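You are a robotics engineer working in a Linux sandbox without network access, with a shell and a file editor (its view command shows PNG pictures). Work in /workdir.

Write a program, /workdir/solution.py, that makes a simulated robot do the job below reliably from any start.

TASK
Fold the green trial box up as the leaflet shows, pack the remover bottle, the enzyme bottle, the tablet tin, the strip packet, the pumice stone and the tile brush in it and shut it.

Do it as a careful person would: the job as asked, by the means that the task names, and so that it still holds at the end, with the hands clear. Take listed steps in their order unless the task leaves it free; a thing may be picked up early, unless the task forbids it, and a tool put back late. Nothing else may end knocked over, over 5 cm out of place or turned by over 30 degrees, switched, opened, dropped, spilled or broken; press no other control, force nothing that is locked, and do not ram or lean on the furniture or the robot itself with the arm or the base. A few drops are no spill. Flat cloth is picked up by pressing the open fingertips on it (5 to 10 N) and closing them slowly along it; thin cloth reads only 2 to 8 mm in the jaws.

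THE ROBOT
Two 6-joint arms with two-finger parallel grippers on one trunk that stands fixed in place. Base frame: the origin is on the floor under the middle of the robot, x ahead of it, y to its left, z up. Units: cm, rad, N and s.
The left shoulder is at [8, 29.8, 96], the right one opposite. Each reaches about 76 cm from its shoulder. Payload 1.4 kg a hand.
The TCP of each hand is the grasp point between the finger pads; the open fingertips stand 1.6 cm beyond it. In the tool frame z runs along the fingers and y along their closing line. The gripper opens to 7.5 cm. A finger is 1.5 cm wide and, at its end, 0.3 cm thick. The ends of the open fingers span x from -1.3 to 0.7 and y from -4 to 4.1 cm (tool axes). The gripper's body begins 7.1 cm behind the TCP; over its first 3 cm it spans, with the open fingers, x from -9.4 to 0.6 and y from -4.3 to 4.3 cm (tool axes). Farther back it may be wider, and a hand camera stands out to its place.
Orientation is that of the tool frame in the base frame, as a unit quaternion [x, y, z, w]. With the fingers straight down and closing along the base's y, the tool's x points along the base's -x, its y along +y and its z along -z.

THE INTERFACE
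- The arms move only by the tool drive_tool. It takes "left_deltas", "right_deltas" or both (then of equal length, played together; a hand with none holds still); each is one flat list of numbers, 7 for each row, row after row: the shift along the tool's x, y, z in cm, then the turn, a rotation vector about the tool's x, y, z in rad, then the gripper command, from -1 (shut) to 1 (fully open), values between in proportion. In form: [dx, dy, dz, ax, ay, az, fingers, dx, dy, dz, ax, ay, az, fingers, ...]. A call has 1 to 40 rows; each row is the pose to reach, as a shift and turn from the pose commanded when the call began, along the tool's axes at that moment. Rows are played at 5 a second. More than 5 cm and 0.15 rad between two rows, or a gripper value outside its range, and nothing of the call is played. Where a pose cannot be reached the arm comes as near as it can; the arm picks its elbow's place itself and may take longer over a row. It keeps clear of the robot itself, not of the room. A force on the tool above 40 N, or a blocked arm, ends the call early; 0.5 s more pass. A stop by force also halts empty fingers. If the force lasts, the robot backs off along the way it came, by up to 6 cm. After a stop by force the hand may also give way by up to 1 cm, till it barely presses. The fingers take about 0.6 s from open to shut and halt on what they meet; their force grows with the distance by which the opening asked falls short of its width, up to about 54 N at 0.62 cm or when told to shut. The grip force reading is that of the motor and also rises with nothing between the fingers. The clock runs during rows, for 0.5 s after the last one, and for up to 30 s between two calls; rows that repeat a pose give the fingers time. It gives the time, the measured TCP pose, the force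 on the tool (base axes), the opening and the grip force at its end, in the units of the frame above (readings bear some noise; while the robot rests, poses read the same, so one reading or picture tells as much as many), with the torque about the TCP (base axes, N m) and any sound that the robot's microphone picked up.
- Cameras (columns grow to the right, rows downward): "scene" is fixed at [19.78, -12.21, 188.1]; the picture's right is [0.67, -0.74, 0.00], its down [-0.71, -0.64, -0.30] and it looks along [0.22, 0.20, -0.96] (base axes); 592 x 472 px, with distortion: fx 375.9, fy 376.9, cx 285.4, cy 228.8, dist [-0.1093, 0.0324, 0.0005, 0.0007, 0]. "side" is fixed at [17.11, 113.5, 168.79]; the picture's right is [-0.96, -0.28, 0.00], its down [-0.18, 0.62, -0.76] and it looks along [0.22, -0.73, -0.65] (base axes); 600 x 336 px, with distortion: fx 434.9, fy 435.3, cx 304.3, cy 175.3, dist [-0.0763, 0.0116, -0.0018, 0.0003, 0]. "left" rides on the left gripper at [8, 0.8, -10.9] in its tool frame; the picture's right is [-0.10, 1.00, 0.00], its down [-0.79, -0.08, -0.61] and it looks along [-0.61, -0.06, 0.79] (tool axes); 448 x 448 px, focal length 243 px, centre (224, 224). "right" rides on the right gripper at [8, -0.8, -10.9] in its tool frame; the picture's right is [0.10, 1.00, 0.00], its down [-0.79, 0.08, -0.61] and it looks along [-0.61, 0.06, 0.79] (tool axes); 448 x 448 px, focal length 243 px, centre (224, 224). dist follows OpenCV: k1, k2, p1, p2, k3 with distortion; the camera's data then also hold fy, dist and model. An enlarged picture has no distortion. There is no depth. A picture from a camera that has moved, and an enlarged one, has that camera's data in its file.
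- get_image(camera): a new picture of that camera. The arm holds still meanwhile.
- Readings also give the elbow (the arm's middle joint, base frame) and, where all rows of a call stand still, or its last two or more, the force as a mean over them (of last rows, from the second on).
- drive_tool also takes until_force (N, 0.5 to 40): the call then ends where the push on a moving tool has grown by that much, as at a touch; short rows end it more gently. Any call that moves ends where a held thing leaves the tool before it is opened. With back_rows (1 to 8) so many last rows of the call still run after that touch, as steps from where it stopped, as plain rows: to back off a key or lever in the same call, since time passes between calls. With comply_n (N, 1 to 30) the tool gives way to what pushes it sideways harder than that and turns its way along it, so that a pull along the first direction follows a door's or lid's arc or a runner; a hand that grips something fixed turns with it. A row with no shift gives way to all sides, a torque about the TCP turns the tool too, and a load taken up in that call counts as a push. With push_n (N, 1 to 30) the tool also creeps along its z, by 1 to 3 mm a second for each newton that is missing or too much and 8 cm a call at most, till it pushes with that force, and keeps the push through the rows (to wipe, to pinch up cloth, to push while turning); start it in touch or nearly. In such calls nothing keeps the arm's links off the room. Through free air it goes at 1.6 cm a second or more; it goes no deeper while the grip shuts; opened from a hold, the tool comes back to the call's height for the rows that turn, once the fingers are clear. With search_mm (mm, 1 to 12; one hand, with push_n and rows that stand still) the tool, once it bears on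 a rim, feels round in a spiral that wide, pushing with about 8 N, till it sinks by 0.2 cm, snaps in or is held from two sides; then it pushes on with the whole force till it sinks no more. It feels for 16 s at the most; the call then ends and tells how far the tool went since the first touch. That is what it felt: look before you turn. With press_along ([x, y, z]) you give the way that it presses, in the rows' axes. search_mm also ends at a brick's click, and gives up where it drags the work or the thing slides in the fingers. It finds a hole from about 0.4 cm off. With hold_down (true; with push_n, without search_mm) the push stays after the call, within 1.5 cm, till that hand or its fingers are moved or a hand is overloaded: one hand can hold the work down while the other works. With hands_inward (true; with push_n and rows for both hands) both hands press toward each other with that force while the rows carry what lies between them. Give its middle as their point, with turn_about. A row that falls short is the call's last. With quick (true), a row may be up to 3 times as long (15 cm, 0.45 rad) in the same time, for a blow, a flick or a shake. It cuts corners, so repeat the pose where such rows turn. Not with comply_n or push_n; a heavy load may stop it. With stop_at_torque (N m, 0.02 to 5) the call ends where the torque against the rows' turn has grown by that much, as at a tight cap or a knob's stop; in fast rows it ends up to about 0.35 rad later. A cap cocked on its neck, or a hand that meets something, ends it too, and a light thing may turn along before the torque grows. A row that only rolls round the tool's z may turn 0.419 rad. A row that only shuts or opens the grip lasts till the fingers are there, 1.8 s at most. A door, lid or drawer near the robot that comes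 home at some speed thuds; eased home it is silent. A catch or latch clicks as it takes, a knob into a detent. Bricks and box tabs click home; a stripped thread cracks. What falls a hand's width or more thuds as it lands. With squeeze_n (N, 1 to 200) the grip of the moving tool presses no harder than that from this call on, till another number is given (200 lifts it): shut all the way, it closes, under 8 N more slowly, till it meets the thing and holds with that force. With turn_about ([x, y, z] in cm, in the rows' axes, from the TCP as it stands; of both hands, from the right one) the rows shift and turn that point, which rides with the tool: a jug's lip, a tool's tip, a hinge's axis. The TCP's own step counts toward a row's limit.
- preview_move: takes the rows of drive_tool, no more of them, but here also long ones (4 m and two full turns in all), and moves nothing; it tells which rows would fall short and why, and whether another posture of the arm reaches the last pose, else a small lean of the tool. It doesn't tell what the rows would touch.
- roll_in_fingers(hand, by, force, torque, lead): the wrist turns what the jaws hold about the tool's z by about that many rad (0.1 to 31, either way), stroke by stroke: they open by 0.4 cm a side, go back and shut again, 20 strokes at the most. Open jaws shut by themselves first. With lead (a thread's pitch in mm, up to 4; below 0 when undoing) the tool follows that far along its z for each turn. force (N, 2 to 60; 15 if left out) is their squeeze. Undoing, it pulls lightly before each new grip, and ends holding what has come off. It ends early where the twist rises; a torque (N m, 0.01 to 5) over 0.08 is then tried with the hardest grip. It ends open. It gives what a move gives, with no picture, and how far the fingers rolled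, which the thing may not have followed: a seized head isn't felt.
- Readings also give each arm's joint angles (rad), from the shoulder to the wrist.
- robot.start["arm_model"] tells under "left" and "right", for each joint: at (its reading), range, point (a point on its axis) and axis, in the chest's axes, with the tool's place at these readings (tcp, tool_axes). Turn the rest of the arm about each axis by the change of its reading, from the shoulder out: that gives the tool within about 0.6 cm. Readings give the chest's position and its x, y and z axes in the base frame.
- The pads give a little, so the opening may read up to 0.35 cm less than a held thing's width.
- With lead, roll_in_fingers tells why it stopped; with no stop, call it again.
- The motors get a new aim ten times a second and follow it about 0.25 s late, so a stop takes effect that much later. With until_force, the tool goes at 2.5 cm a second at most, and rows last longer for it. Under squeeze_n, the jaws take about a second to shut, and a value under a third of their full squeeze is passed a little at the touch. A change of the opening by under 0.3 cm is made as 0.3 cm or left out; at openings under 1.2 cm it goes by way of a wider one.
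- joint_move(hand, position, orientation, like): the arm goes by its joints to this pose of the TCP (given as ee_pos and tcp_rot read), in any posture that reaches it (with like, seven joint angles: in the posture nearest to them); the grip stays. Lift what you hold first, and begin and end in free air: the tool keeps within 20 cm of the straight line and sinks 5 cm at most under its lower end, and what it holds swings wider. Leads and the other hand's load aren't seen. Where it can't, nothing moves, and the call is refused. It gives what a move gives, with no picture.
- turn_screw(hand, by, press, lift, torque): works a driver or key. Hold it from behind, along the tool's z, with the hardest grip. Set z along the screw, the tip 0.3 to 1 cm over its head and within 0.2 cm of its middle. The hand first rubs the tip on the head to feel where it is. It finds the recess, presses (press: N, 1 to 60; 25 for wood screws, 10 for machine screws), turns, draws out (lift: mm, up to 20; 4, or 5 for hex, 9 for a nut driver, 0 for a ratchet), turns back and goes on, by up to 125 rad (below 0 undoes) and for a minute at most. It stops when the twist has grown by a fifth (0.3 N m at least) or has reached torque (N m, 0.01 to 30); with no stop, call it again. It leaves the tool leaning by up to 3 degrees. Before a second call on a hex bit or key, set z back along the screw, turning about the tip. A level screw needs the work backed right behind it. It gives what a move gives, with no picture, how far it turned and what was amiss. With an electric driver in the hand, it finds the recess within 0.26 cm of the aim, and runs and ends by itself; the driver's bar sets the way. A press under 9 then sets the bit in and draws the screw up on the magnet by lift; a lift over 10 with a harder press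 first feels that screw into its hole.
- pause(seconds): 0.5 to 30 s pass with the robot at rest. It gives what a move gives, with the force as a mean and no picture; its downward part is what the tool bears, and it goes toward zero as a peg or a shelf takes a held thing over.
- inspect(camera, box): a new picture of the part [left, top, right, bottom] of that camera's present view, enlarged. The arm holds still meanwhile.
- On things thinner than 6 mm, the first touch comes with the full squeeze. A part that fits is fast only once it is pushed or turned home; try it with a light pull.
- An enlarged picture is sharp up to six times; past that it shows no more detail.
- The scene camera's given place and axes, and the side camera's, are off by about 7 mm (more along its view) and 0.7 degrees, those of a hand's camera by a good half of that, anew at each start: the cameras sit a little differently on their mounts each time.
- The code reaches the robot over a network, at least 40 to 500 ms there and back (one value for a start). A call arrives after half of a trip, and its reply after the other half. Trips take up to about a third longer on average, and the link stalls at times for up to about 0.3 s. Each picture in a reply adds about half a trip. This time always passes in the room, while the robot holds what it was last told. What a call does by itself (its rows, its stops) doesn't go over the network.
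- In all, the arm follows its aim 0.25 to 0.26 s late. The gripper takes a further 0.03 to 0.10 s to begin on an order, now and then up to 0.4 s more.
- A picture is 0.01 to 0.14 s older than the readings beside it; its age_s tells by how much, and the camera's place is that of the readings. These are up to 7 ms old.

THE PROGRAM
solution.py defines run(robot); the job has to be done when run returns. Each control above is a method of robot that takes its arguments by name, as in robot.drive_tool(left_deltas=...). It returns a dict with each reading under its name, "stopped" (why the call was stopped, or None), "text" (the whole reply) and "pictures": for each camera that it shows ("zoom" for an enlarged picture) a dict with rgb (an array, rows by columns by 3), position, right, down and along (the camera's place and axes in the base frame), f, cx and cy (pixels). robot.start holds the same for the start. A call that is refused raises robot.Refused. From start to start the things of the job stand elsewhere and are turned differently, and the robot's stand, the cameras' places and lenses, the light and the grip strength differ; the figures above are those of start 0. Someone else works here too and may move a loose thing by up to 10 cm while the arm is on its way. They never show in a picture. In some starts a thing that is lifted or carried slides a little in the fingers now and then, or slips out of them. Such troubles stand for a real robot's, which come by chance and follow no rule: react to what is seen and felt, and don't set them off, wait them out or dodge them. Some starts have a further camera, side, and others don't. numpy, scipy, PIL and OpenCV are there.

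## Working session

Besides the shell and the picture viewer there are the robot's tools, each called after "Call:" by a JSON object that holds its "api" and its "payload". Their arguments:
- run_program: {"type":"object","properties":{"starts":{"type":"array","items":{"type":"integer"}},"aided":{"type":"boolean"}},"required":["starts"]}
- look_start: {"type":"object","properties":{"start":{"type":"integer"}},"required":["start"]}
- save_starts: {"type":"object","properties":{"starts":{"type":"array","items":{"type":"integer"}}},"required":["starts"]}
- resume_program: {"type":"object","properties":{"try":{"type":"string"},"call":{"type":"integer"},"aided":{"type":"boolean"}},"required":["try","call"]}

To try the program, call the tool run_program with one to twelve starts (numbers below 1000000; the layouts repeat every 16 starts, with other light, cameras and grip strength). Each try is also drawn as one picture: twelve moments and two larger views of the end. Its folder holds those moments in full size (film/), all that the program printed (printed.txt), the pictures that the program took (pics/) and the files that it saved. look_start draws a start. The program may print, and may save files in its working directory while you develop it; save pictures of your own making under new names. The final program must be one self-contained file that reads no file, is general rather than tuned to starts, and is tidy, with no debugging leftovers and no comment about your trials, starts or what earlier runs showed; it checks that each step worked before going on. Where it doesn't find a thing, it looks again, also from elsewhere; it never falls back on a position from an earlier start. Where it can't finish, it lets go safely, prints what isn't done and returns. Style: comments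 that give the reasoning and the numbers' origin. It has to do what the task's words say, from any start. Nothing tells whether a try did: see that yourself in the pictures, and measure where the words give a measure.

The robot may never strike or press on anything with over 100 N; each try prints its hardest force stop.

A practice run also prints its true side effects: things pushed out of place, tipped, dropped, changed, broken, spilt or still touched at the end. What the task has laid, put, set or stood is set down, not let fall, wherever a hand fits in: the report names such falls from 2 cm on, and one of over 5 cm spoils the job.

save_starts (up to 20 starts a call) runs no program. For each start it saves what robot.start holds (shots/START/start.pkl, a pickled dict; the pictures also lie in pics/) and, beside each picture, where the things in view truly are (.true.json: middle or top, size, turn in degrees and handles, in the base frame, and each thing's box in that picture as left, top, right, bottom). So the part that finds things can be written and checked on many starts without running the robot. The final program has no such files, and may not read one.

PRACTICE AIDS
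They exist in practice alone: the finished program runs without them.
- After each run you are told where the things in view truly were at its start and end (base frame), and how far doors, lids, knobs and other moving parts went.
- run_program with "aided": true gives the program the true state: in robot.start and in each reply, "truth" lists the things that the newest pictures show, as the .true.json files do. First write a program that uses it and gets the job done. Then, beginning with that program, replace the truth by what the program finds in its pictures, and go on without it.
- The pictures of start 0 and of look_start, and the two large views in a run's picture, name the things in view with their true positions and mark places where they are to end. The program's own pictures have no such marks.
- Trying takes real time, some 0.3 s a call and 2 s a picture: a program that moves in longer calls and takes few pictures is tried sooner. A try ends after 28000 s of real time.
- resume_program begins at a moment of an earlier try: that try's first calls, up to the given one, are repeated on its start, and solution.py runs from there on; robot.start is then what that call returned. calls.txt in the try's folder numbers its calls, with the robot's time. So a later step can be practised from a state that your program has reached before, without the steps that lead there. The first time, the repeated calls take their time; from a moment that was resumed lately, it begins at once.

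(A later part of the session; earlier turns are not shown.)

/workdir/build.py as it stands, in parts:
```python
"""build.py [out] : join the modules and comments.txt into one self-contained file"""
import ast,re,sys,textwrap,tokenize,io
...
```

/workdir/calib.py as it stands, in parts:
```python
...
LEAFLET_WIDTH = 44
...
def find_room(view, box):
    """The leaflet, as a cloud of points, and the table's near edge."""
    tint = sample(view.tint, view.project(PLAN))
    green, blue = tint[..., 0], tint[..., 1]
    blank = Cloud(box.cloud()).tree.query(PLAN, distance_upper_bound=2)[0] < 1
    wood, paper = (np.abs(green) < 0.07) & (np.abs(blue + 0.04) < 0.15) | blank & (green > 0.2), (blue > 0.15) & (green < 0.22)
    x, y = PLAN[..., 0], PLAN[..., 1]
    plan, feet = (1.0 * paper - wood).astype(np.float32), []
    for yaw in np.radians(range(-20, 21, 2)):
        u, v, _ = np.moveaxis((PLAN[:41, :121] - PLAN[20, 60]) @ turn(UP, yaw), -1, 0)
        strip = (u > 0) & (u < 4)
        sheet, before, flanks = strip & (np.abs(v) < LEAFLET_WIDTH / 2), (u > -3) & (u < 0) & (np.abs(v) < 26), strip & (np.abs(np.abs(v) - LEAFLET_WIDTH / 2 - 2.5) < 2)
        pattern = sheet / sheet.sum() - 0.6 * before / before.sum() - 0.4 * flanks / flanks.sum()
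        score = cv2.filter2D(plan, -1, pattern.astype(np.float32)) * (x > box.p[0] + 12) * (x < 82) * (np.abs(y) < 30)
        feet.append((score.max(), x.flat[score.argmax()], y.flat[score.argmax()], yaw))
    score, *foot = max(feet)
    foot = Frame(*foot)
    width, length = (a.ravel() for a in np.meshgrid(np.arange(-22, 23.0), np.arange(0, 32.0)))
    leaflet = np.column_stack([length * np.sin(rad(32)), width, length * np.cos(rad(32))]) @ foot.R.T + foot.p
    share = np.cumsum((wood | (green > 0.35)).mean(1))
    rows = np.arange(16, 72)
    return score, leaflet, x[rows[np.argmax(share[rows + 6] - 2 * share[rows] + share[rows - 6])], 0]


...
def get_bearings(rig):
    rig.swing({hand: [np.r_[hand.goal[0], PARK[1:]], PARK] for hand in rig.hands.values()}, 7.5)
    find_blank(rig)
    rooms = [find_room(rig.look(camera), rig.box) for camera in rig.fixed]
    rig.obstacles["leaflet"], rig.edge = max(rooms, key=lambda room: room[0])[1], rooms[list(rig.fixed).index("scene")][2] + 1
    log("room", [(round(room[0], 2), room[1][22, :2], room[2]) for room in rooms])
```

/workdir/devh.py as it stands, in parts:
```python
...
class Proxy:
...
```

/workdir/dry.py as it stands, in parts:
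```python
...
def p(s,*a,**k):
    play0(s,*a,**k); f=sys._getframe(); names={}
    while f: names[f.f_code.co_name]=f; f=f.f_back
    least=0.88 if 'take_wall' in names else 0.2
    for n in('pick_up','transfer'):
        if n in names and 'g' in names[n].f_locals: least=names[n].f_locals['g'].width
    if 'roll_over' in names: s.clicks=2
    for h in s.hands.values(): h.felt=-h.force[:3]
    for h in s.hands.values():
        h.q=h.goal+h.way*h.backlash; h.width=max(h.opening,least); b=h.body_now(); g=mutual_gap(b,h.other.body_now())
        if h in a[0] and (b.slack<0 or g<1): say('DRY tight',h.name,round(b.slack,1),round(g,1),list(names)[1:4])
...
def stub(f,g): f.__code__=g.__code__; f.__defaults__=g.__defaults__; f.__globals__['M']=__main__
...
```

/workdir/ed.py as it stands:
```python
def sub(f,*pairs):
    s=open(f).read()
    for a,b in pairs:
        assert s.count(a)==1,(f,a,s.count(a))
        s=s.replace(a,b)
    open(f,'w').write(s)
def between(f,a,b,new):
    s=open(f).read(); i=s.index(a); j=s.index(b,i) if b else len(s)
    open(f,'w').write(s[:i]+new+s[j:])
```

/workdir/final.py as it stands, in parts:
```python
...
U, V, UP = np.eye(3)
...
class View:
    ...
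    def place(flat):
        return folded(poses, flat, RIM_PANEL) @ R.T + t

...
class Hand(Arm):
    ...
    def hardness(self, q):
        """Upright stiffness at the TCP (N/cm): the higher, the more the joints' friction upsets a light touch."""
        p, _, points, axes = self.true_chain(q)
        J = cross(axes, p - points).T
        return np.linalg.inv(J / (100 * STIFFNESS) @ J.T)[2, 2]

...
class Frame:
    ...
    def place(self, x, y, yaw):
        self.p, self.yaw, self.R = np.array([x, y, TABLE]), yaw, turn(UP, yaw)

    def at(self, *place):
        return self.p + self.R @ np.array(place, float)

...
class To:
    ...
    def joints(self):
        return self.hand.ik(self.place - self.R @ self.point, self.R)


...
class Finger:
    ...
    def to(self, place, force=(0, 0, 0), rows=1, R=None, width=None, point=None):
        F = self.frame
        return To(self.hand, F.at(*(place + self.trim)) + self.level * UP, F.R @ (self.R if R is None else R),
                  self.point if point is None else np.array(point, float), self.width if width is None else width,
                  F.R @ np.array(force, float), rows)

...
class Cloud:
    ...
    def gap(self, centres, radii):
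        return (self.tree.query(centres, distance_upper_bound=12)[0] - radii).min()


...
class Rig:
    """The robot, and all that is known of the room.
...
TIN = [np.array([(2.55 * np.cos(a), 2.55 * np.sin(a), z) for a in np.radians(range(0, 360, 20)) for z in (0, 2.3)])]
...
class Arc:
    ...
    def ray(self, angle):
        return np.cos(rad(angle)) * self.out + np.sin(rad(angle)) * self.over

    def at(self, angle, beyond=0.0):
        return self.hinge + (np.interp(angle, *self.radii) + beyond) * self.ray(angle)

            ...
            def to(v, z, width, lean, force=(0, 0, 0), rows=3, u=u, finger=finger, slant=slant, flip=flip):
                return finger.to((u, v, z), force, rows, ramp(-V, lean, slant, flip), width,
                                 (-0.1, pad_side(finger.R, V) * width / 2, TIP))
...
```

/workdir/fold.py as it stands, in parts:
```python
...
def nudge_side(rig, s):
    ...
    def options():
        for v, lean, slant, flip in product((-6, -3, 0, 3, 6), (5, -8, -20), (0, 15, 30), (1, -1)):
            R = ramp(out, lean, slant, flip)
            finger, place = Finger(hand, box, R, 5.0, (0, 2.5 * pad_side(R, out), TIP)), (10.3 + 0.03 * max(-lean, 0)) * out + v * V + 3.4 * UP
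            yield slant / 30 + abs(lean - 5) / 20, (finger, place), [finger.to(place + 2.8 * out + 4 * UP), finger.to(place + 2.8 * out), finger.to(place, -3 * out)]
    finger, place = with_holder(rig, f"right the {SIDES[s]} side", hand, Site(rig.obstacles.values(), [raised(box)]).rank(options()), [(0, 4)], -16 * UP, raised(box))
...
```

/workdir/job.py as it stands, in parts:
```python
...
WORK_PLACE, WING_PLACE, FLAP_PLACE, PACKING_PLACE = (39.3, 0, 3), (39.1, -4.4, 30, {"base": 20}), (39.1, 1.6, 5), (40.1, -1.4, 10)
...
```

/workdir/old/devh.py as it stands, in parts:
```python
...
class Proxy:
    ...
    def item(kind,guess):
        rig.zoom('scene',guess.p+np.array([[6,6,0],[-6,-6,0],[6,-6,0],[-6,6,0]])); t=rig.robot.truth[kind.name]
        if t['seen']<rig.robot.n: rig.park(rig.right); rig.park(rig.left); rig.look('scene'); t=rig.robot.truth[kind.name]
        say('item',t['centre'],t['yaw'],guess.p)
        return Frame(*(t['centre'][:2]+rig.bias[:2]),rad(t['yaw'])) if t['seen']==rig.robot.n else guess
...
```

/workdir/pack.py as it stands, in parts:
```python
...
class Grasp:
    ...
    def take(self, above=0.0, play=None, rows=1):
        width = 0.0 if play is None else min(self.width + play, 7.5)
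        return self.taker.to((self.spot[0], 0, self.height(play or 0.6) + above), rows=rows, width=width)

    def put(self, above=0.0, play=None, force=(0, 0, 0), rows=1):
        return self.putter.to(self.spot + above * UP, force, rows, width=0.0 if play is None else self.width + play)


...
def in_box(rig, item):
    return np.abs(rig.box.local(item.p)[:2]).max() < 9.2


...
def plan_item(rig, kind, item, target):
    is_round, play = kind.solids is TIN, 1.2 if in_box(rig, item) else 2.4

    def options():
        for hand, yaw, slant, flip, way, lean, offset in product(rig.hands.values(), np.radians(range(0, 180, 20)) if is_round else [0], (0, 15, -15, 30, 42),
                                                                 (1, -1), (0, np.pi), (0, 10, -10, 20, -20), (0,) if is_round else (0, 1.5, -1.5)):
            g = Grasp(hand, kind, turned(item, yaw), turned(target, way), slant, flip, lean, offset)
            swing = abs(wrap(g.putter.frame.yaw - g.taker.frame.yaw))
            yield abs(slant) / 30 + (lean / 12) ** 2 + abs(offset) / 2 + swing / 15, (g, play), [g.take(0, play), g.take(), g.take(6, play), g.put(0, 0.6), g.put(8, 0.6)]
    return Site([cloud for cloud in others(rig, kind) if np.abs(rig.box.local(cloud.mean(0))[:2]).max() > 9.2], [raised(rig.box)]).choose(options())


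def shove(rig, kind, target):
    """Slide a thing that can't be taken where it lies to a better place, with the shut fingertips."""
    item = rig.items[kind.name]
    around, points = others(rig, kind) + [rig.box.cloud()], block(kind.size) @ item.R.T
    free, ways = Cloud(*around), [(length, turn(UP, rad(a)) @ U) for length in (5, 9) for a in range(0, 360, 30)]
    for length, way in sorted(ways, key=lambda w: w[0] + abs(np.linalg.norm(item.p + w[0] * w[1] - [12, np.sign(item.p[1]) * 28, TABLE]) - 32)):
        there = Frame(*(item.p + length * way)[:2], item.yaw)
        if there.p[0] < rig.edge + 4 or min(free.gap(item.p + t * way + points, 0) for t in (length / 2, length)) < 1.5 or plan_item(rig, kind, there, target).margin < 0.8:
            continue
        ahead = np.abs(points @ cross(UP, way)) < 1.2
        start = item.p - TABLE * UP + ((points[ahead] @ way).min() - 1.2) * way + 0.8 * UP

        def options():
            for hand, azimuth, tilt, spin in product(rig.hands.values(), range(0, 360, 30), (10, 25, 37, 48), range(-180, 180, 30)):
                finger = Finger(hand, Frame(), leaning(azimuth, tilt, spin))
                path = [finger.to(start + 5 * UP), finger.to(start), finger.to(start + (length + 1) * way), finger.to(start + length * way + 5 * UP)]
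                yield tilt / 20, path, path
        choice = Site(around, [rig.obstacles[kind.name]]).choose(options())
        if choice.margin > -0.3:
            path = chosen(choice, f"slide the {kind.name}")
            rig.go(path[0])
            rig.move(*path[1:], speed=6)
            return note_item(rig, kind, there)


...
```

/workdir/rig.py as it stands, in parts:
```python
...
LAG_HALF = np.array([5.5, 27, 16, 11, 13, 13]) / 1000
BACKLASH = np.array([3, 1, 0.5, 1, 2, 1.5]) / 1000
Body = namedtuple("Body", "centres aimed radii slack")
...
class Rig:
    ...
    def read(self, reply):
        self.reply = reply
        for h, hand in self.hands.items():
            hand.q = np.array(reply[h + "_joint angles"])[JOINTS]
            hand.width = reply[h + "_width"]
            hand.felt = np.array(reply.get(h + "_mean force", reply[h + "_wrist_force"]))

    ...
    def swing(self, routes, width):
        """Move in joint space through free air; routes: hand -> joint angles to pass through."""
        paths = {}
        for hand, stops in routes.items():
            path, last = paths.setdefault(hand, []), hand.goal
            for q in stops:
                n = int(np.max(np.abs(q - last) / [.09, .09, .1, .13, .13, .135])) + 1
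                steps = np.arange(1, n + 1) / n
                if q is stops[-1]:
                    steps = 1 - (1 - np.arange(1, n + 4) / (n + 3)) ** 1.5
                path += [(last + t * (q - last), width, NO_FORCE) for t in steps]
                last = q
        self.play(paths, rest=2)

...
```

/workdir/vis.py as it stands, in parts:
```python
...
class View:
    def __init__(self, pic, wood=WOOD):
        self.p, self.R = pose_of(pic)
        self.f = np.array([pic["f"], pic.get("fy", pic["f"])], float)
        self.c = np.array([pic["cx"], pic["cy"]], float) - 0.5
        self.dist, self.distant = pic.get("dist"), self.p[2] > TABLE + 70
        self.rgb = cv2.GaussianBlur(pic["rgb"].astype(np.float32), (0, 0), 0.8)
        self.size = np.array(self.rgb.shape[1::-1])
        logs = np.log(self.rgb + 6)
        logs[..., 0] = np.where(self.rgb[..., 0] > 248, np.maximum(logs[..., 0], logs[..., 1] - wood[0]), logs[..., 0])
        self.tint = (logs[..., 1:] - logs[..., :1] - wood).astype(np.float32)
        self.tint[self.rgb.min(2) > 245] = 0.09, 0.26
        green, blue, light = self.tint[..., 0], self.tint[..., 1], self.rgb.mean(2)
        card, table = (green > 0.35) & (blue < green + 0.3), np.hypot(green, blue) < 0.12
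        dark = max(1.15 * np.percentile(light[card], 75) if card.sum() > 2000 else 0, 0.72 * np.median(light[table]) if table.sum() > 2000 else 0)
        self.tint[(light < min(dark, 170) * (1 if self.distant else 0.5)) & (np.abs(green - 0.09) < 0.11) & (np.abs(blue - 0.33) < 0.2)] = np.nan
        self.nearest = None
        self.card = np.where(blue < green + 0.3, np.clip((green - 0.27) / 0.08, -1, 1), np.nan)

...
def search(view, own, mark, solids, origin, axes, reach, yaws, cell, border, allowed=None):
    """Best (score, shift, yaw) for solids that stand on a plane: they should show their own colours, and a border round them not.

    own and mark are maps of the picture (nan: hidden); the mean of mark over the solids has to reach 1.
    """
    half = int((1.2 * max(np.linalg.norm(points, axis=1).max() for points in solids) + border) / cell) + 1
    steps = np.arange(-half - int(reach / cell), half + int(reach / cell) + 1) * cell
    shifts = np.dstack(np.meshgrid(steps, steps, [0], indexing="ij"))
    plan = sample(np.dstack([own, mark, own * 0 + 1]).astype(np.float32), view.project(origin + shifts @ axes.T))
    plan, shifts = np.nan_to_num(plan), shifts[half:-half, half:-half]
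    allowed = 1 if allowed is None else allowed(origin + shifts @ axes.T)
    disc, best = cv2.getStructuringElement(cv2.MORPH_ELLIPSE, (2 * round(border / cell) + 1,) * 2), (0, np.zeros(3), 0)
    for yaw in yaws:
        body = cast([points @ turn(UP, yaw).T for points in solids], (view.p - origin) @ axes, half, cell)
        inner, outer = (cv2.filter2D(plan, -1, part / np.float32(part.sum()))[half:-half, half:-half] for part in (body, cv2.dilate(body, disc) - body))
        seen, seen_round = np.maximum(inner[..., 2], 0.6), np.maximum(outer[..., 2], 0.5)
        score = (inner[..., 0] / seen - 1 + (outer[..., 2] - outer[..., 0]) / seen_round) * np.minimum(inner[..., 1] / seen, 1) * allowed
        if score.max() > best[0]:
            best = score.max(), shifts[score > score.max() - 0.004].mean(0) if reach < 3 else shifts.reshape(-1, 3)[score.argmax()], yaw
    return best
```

```bash
cd /workdir && python - <<'E'
from ed import *
sub('dry.py',("h.backlash","BACKLASH"))
sub('calib.py',
 ("        sheet, before, flanks = strip & (np.abs(v) < LEAFLET_WIDTH / 2), (u > -3) & (u < 0) & (np.abs(v) < 26), strip & (np.abs(np.abs(v) - LEAFLET_WIDTH / 2 - 2.5) < 2)",
  "        sheet, before = strip & (np.abs(v) < LEAFLET_WIDTH / 2), (u > -3) & (u < 0) & (np.abs(v) < 26)\n        flanks = strip & (np.abs(np.abs(v) - LEAFLET_WIDTH / 2 - 2.5) < 2)"),
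 ("    wood, paper = (np.abs(green) < 0.07) & (np.abs(blue + 0.04) < 0.15) | blank & (green > 0.2), (blue > 0.15) & (green < 0.22)",
  "    wood = (np.abs(green) < 0.07) & (np.abs(blue + 0.04) < 0.15) | blank & (green > 0.2)\n    paper = (blue > 0.15) & (green < 0.22)"),
 ('''    rig.obstacles["leaflet"], rig.edge = max(rooms, key=lambda room: room[0])[1], rooms[list(rig.fixed).index("scene")][2] + 1''',
  '''    rig.obstacles["leaflet"] = max(rooms, key=lambda room: room[0])[1]\n    rig.edge = rooms[list(rig.fixed).index("scene")][2] + 1'''))
sub('comments.txt',('>rig.obstacles["leaflet"], rig.edge','>rig.edge = rooms'))
sub('vis.py',("        self.tint[(light < min(dark, 170) * (1 if self.distant else 0.5)) & (np.abs(green - 0.09) < 0.11) & (np.abs(blue - 0.33) < 0.2)] = np.nan",
 "        grey = (np.abs(green - 0.09) < 0.11) & (np.abs(blue - 0.33) < 0.2)\n        self.tint[grey & (light < min(dark, 170) * (1 if self.distant else 0.5))] = np.nan"))
sub('rig.py',("path, last = paths.setdefault(hand, []), hand.goal","paths[hand], last = [], hand.goal"),("                path += [(last","                paths[hand] += [(last"))
E
python build.py && grep -n -B1 -A1 '\\$' final.py | head -50; python - <<'E'
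L=open('/workdir/final.py').read().split('\n')
odd=[i for i,l in enumerate(L) if len(l)-len(l.lstrip())>64]
print(len(odd))
for i in odd[:12]: print(L[i-1]);print(L[i])
E
```

```text
lines 2607 stuck 0 twice set() unused []
453-        if score.max() > best[0]:
454:            best = score.max(), shifts[score > score.max() - 0.004].mean(0) if reach < 3 \
455-                else shifts.reshape(-1, 3)[score.argmax()], yaw
--
906-        other = waypoint.hand.other
907:        if not (self.holder and self.holder.hand is other) \
908-                and mutual_gap(waypoint.hand.body(q, waypoint.width), other.body_now()) < 6:
--
1173-        # Shade and neighbouring things spoil up to a quarter of a true outline; a wrong fit matches far less of it.
1174:        if fit.share > 0.7 - 0.03 * effort and fit.count > 50 and fit.spread[:2].max() < 0.3 \
1175-                and (effort > 1 or sure > 2):
--
1623-                pushing = stroke(finger, arc, 5.15, 34, 16, 5.5, 0.85)
1624:                yield hand.hardness(landing.joints()) / 3 + (18 - lean) / 6 \
1625:                    + 5 * np.clip(rig.edge + 2 - landing.place[0], 0, 2), (finger, arc), \
1626-                    [landing, pushing[2], *pushing[4:6],
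--
1813-            if q is not None:
1814:                yield hand.hardness(q) / 3 + (45 - lean) / 7 + slant / 30, (steep, flat, arc, edge), \
1815-                    [steep.to(edge - 1.3 * V), steep.to(edge, 12 * V), flat.to(edge - V),
--
2034-                                {**box.angles, "flap": flap, "back": back}, width, rows)
2035:            yield slant / 80 + (50 - low) / 30 + abs(u) / 10, (to, low), \
2036-                [to(start, rest, 4.5, 6), to(start, rest), to(60, (rest + low) / 2), to(125, low), to(72, rest, 3, 6)]
--
2221-            swing = abs(wrap(g.putter.frame.yaw - g.taker.frame.yaw))
2222:            yield abs(slant) / 30 + (lean / 12) ** 2 + abs(offset) / 2 \
2223-                + swing / 15, (g, play), [g.take(0, play), g.take(), g.take(6, play), g.put(0, 0.6), g.put(8, 0.6)]
--
2236-        if there.p[0] < rig.edge + 4 or min(free.gap(item.p + t * way + points, 0)
2237:                                            for t in (length / 2, length)) < 1.5 \
2238-                                                or plan_item(rig, kind, there, target).margin < 0.8:
--
2361-        note_item(rig, kind, Frame(*p[:2], np.arctan2(along[1], along[0])))
2362:        if hand.load is not None and abs(hand.width - g.width) < 0.8 \
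2363-                and "left the tool" not in str(rig.reply["stopped"]):
--
2412-        points = block((*kind.size[:2], 0))[::2] @ place.R.T + place.p
2413:        if zone.gap(points, 0) > 3.5 and around.gap(points * [1, 1, 0], 0) > 3.5 \
2414-                and plan_item(rig, kind, place, place).score > -0.3:
6
            yield slant / 30 + abs(lean - 5) / 20, (finger, place), [finger.to(place + 2.8 * out + 4 * UP),
                                                                     finger.to(place + 2.8 * out),
                                                                     finger.to(place + 2.8 * out),
                                                                     finger.to(place, -3 * out)]
        for hand, yaw, slant, flip, way, lean, offset in product(rig.hands.values(), np.radians(range(0, 180, 20))
                                                                 if is_round else [0], (0, 15, -15, 30, 42),
                                                                 if is_round else [0], (0, 15, -15, 30, 42),
                                                                 (1, -1), (0, np.pi), (0, 10, -10, 20, -20), (0,)
                                                                 (1, -1), (0, np.pi), (0, 10, -10, 20, -20), (0,)
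                                                                 if is_round else (0, 1.5, -1.5)):
WORK_PLACE, WING_PLACE, FLAP_PLACE, PACKING_PLACE = (39.3, 0, 3), (39.1, -4.4, 30,
                                                                   {"base": 20}), (39.1, 1.6, 5), (40.1, -1.4, 10)
```

```bash
cd /workdir && python - <<'E'
from ed import *
sub('vis.py',("            best = score.max(), shifts[score > score.max() - 0.004].mean(0) if reach < 3 else shifts.reshape(-1, 3)[score.argmax()], yaw",
 "            shift = shifts[score > score.max() - 0.004].mean(0) if reach < 3 else shifts.reshape(-1, 3)[score.argmax()]\n            best = score.max(), shift, yaw"))
sub('fold.py',
 ('''                yield hand.hardness(landing.joints()) / 3 + (18 - lean) / 6 + 5 * np.clip(rig.edge + 2 - landing.place[0], 0, 2), (finger, arc), \\
                    [landing, pushing[2], *pushing[4:6], *(finger.to(arc.at(a), push * arc.ray(a + 90)) for a, push in ((60, 4.5), (100, 4.5), (148, 12)))]''',
  '''                over = [finger.to(arc.at(a), push * arc.ray(a + 90)) for a, push in ((60, 4.5), (100, 4.5), (148, 12))]
                off_table = np.clip(rig.edge + 2 - landing.place[0], 0, 2)
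                cost = hand.hardness(landing.joints()) / 3 + (18 - lean) / 6 + 5 * off_table
                yield cost, (finger, arc), [landing, pushing[2], *pushing[4:6], *over]'''),
 ('''            yield slant / 30 + abs(lean - 5) / 20, (finger, place), [finger.to(place + 2.8 * out + 4 * UP), finger.to(place + 2.8 * out), finger.to(place, -3 * out)]''',
  '''            path = [finger.to(place + 2.8 * out + 4 * UP), finger.to(place + 2.8 * out), finger.to(place, -3 * out)]
            yield slant / 30 + abs(lean - 5) / 20, (finger, place), path'''),
 ('''                yield hand.hardness(q) / 3 + (45 - lean) / 7 + slant / 30, (steep, flat, arc, edge), \\
                    [steep.to(edge - 1.3 * V), steep.to(edge, 12 * V), flat.to(edge - V), *(flat.to(arc.at(a)) for a in (0, 45, 95))]''',
  '''                path = [steep.to(edge - 1.3 * V), steep.to(edge, 12 * V), flat.to(edge - V), *(flat.to(arc.at(a)) for a in (0, 45, 95))]
                yield hand.hardness(q) / 3 + (45 - lean) / 7 + slant / 30, (steep, flat, arc, edge), path'''))
sub('lid.py',('''            yield slant / 80 + (50 - low) / 30 + abs(u) / 10, (to, low), \\
                [to(start, rest, 4.5, 6), to(start, rest), to(60, (rest + low) / 2), to(125, low), to(72, rest, 3, 6)]''',
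 '''            path = [to(start, rest, 4.5, 6), to(start, rest), to(60, (rest + low) / 2), to(125, low), to(72, rest, 3, 6)]
            yield slant / 80 + (50 - low) / 30 + abs(u) / 10, (to, low), path'''))
between('pack.py','    is_round, play =','            g = Grasp','''    yaws, offsets = (np.radians(range(0, 180, 20)), [0]) if kind.solids is TIN else ([0], (0, 1.5, -1.5))
    slants, leans, play = (0, 15, -15, 30, 42), (0, 10, -10, 20, -20), 1.2 if in_box(rig, item) else 2.4

    def options():
        for hand, yaw, slant, flip, way, lean, offset in product(rig.hands.values(), yaws, slants, (1, -1), (0, np.pi), leans, offsets):
''')
sub('pack.py',('''            yield abs(slant) / 30 + (lean / 12) ** 2 + abs(offset) / 2 + swing / 15, (g, play), [g.take(0, play), g.take(), g.take(6, play), g.put(0, 0.6), g.put(8, 0.6)]''',
 '''            cost = abs(slant) / 30 + (lean / 12) ** 2 + abs(offset) / 2 + swing / 15
            yield cost, (g, play), [g.take(0, play), g.take(), g.take(6, play), g.put(0, 0.6), g.put(8, 0.6)]'''),
 ('''        if there.p[0] < rig.edge + 4 or min(free.gap(item.p + t * way + points, 0) for t in (length / 2, length)) < 1.5 or plan_item''',
  '''        room = min(free.gap(item.p + t * way + points, 0) for t in (length / 2, length))
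        if there.p[0] < rig.edge + 4 or room < 1.5 or plan_item'''))
sub('job.py',('WORK_PLACE, WING_PLACE, FLAP_PLACE, PACKING_PLACE = (39.3, 0, 3), (39.1, -4.4, 30, {"base": 20}), (39.1, 1.6, 5), (40.1, -1.4, 10)',
 'WORK_PLACE, WING_PLACE = (39.3, 0, 3), (39.1, -4.4, 30, {"base": 20})\nFLAP_PLACE, PACKING_PLACE = (39.1, 1.6, 5), (40.1, -1.4, 10)'))
E
python build.py && cat > solution.py <<'E'
import sys; sys.path.insert(0,'/workdir')
from devh import *
@guard
def run(robot):
    play(Rig(Proxy(robot)))
E
cp solution.py stub.py; time python dry.py 5 all 2>&1 | tail -8
```

```text
lines 2605 stuck 0 twice set() unused []
PLAN take the pumice stone -0.6 2.8
grasp left [-0.26  0.   -0.97] [0.  0.  0.7]
PLAN take the tile brush -1.6 1.2
grasp left [ 0.5   0.   -0.87] [0.  0.  0.7]
PLAN lift the lid -0.3 1.4
PLAN tuck the flap in 0.0 2.4
DONE
took 81 s, cpu 82 calls,real,robot: {'drive_tool': [207.0, 0.0, 0.0], 'get_image': [21.0, 0.0, 0.0], 'inspect': [4.0, 0.0, 0.0], 'pause': [4.0, 0.0, 0.0]}
real	1m21.896s
user	1m21.887s
sys	0m0.124s
```

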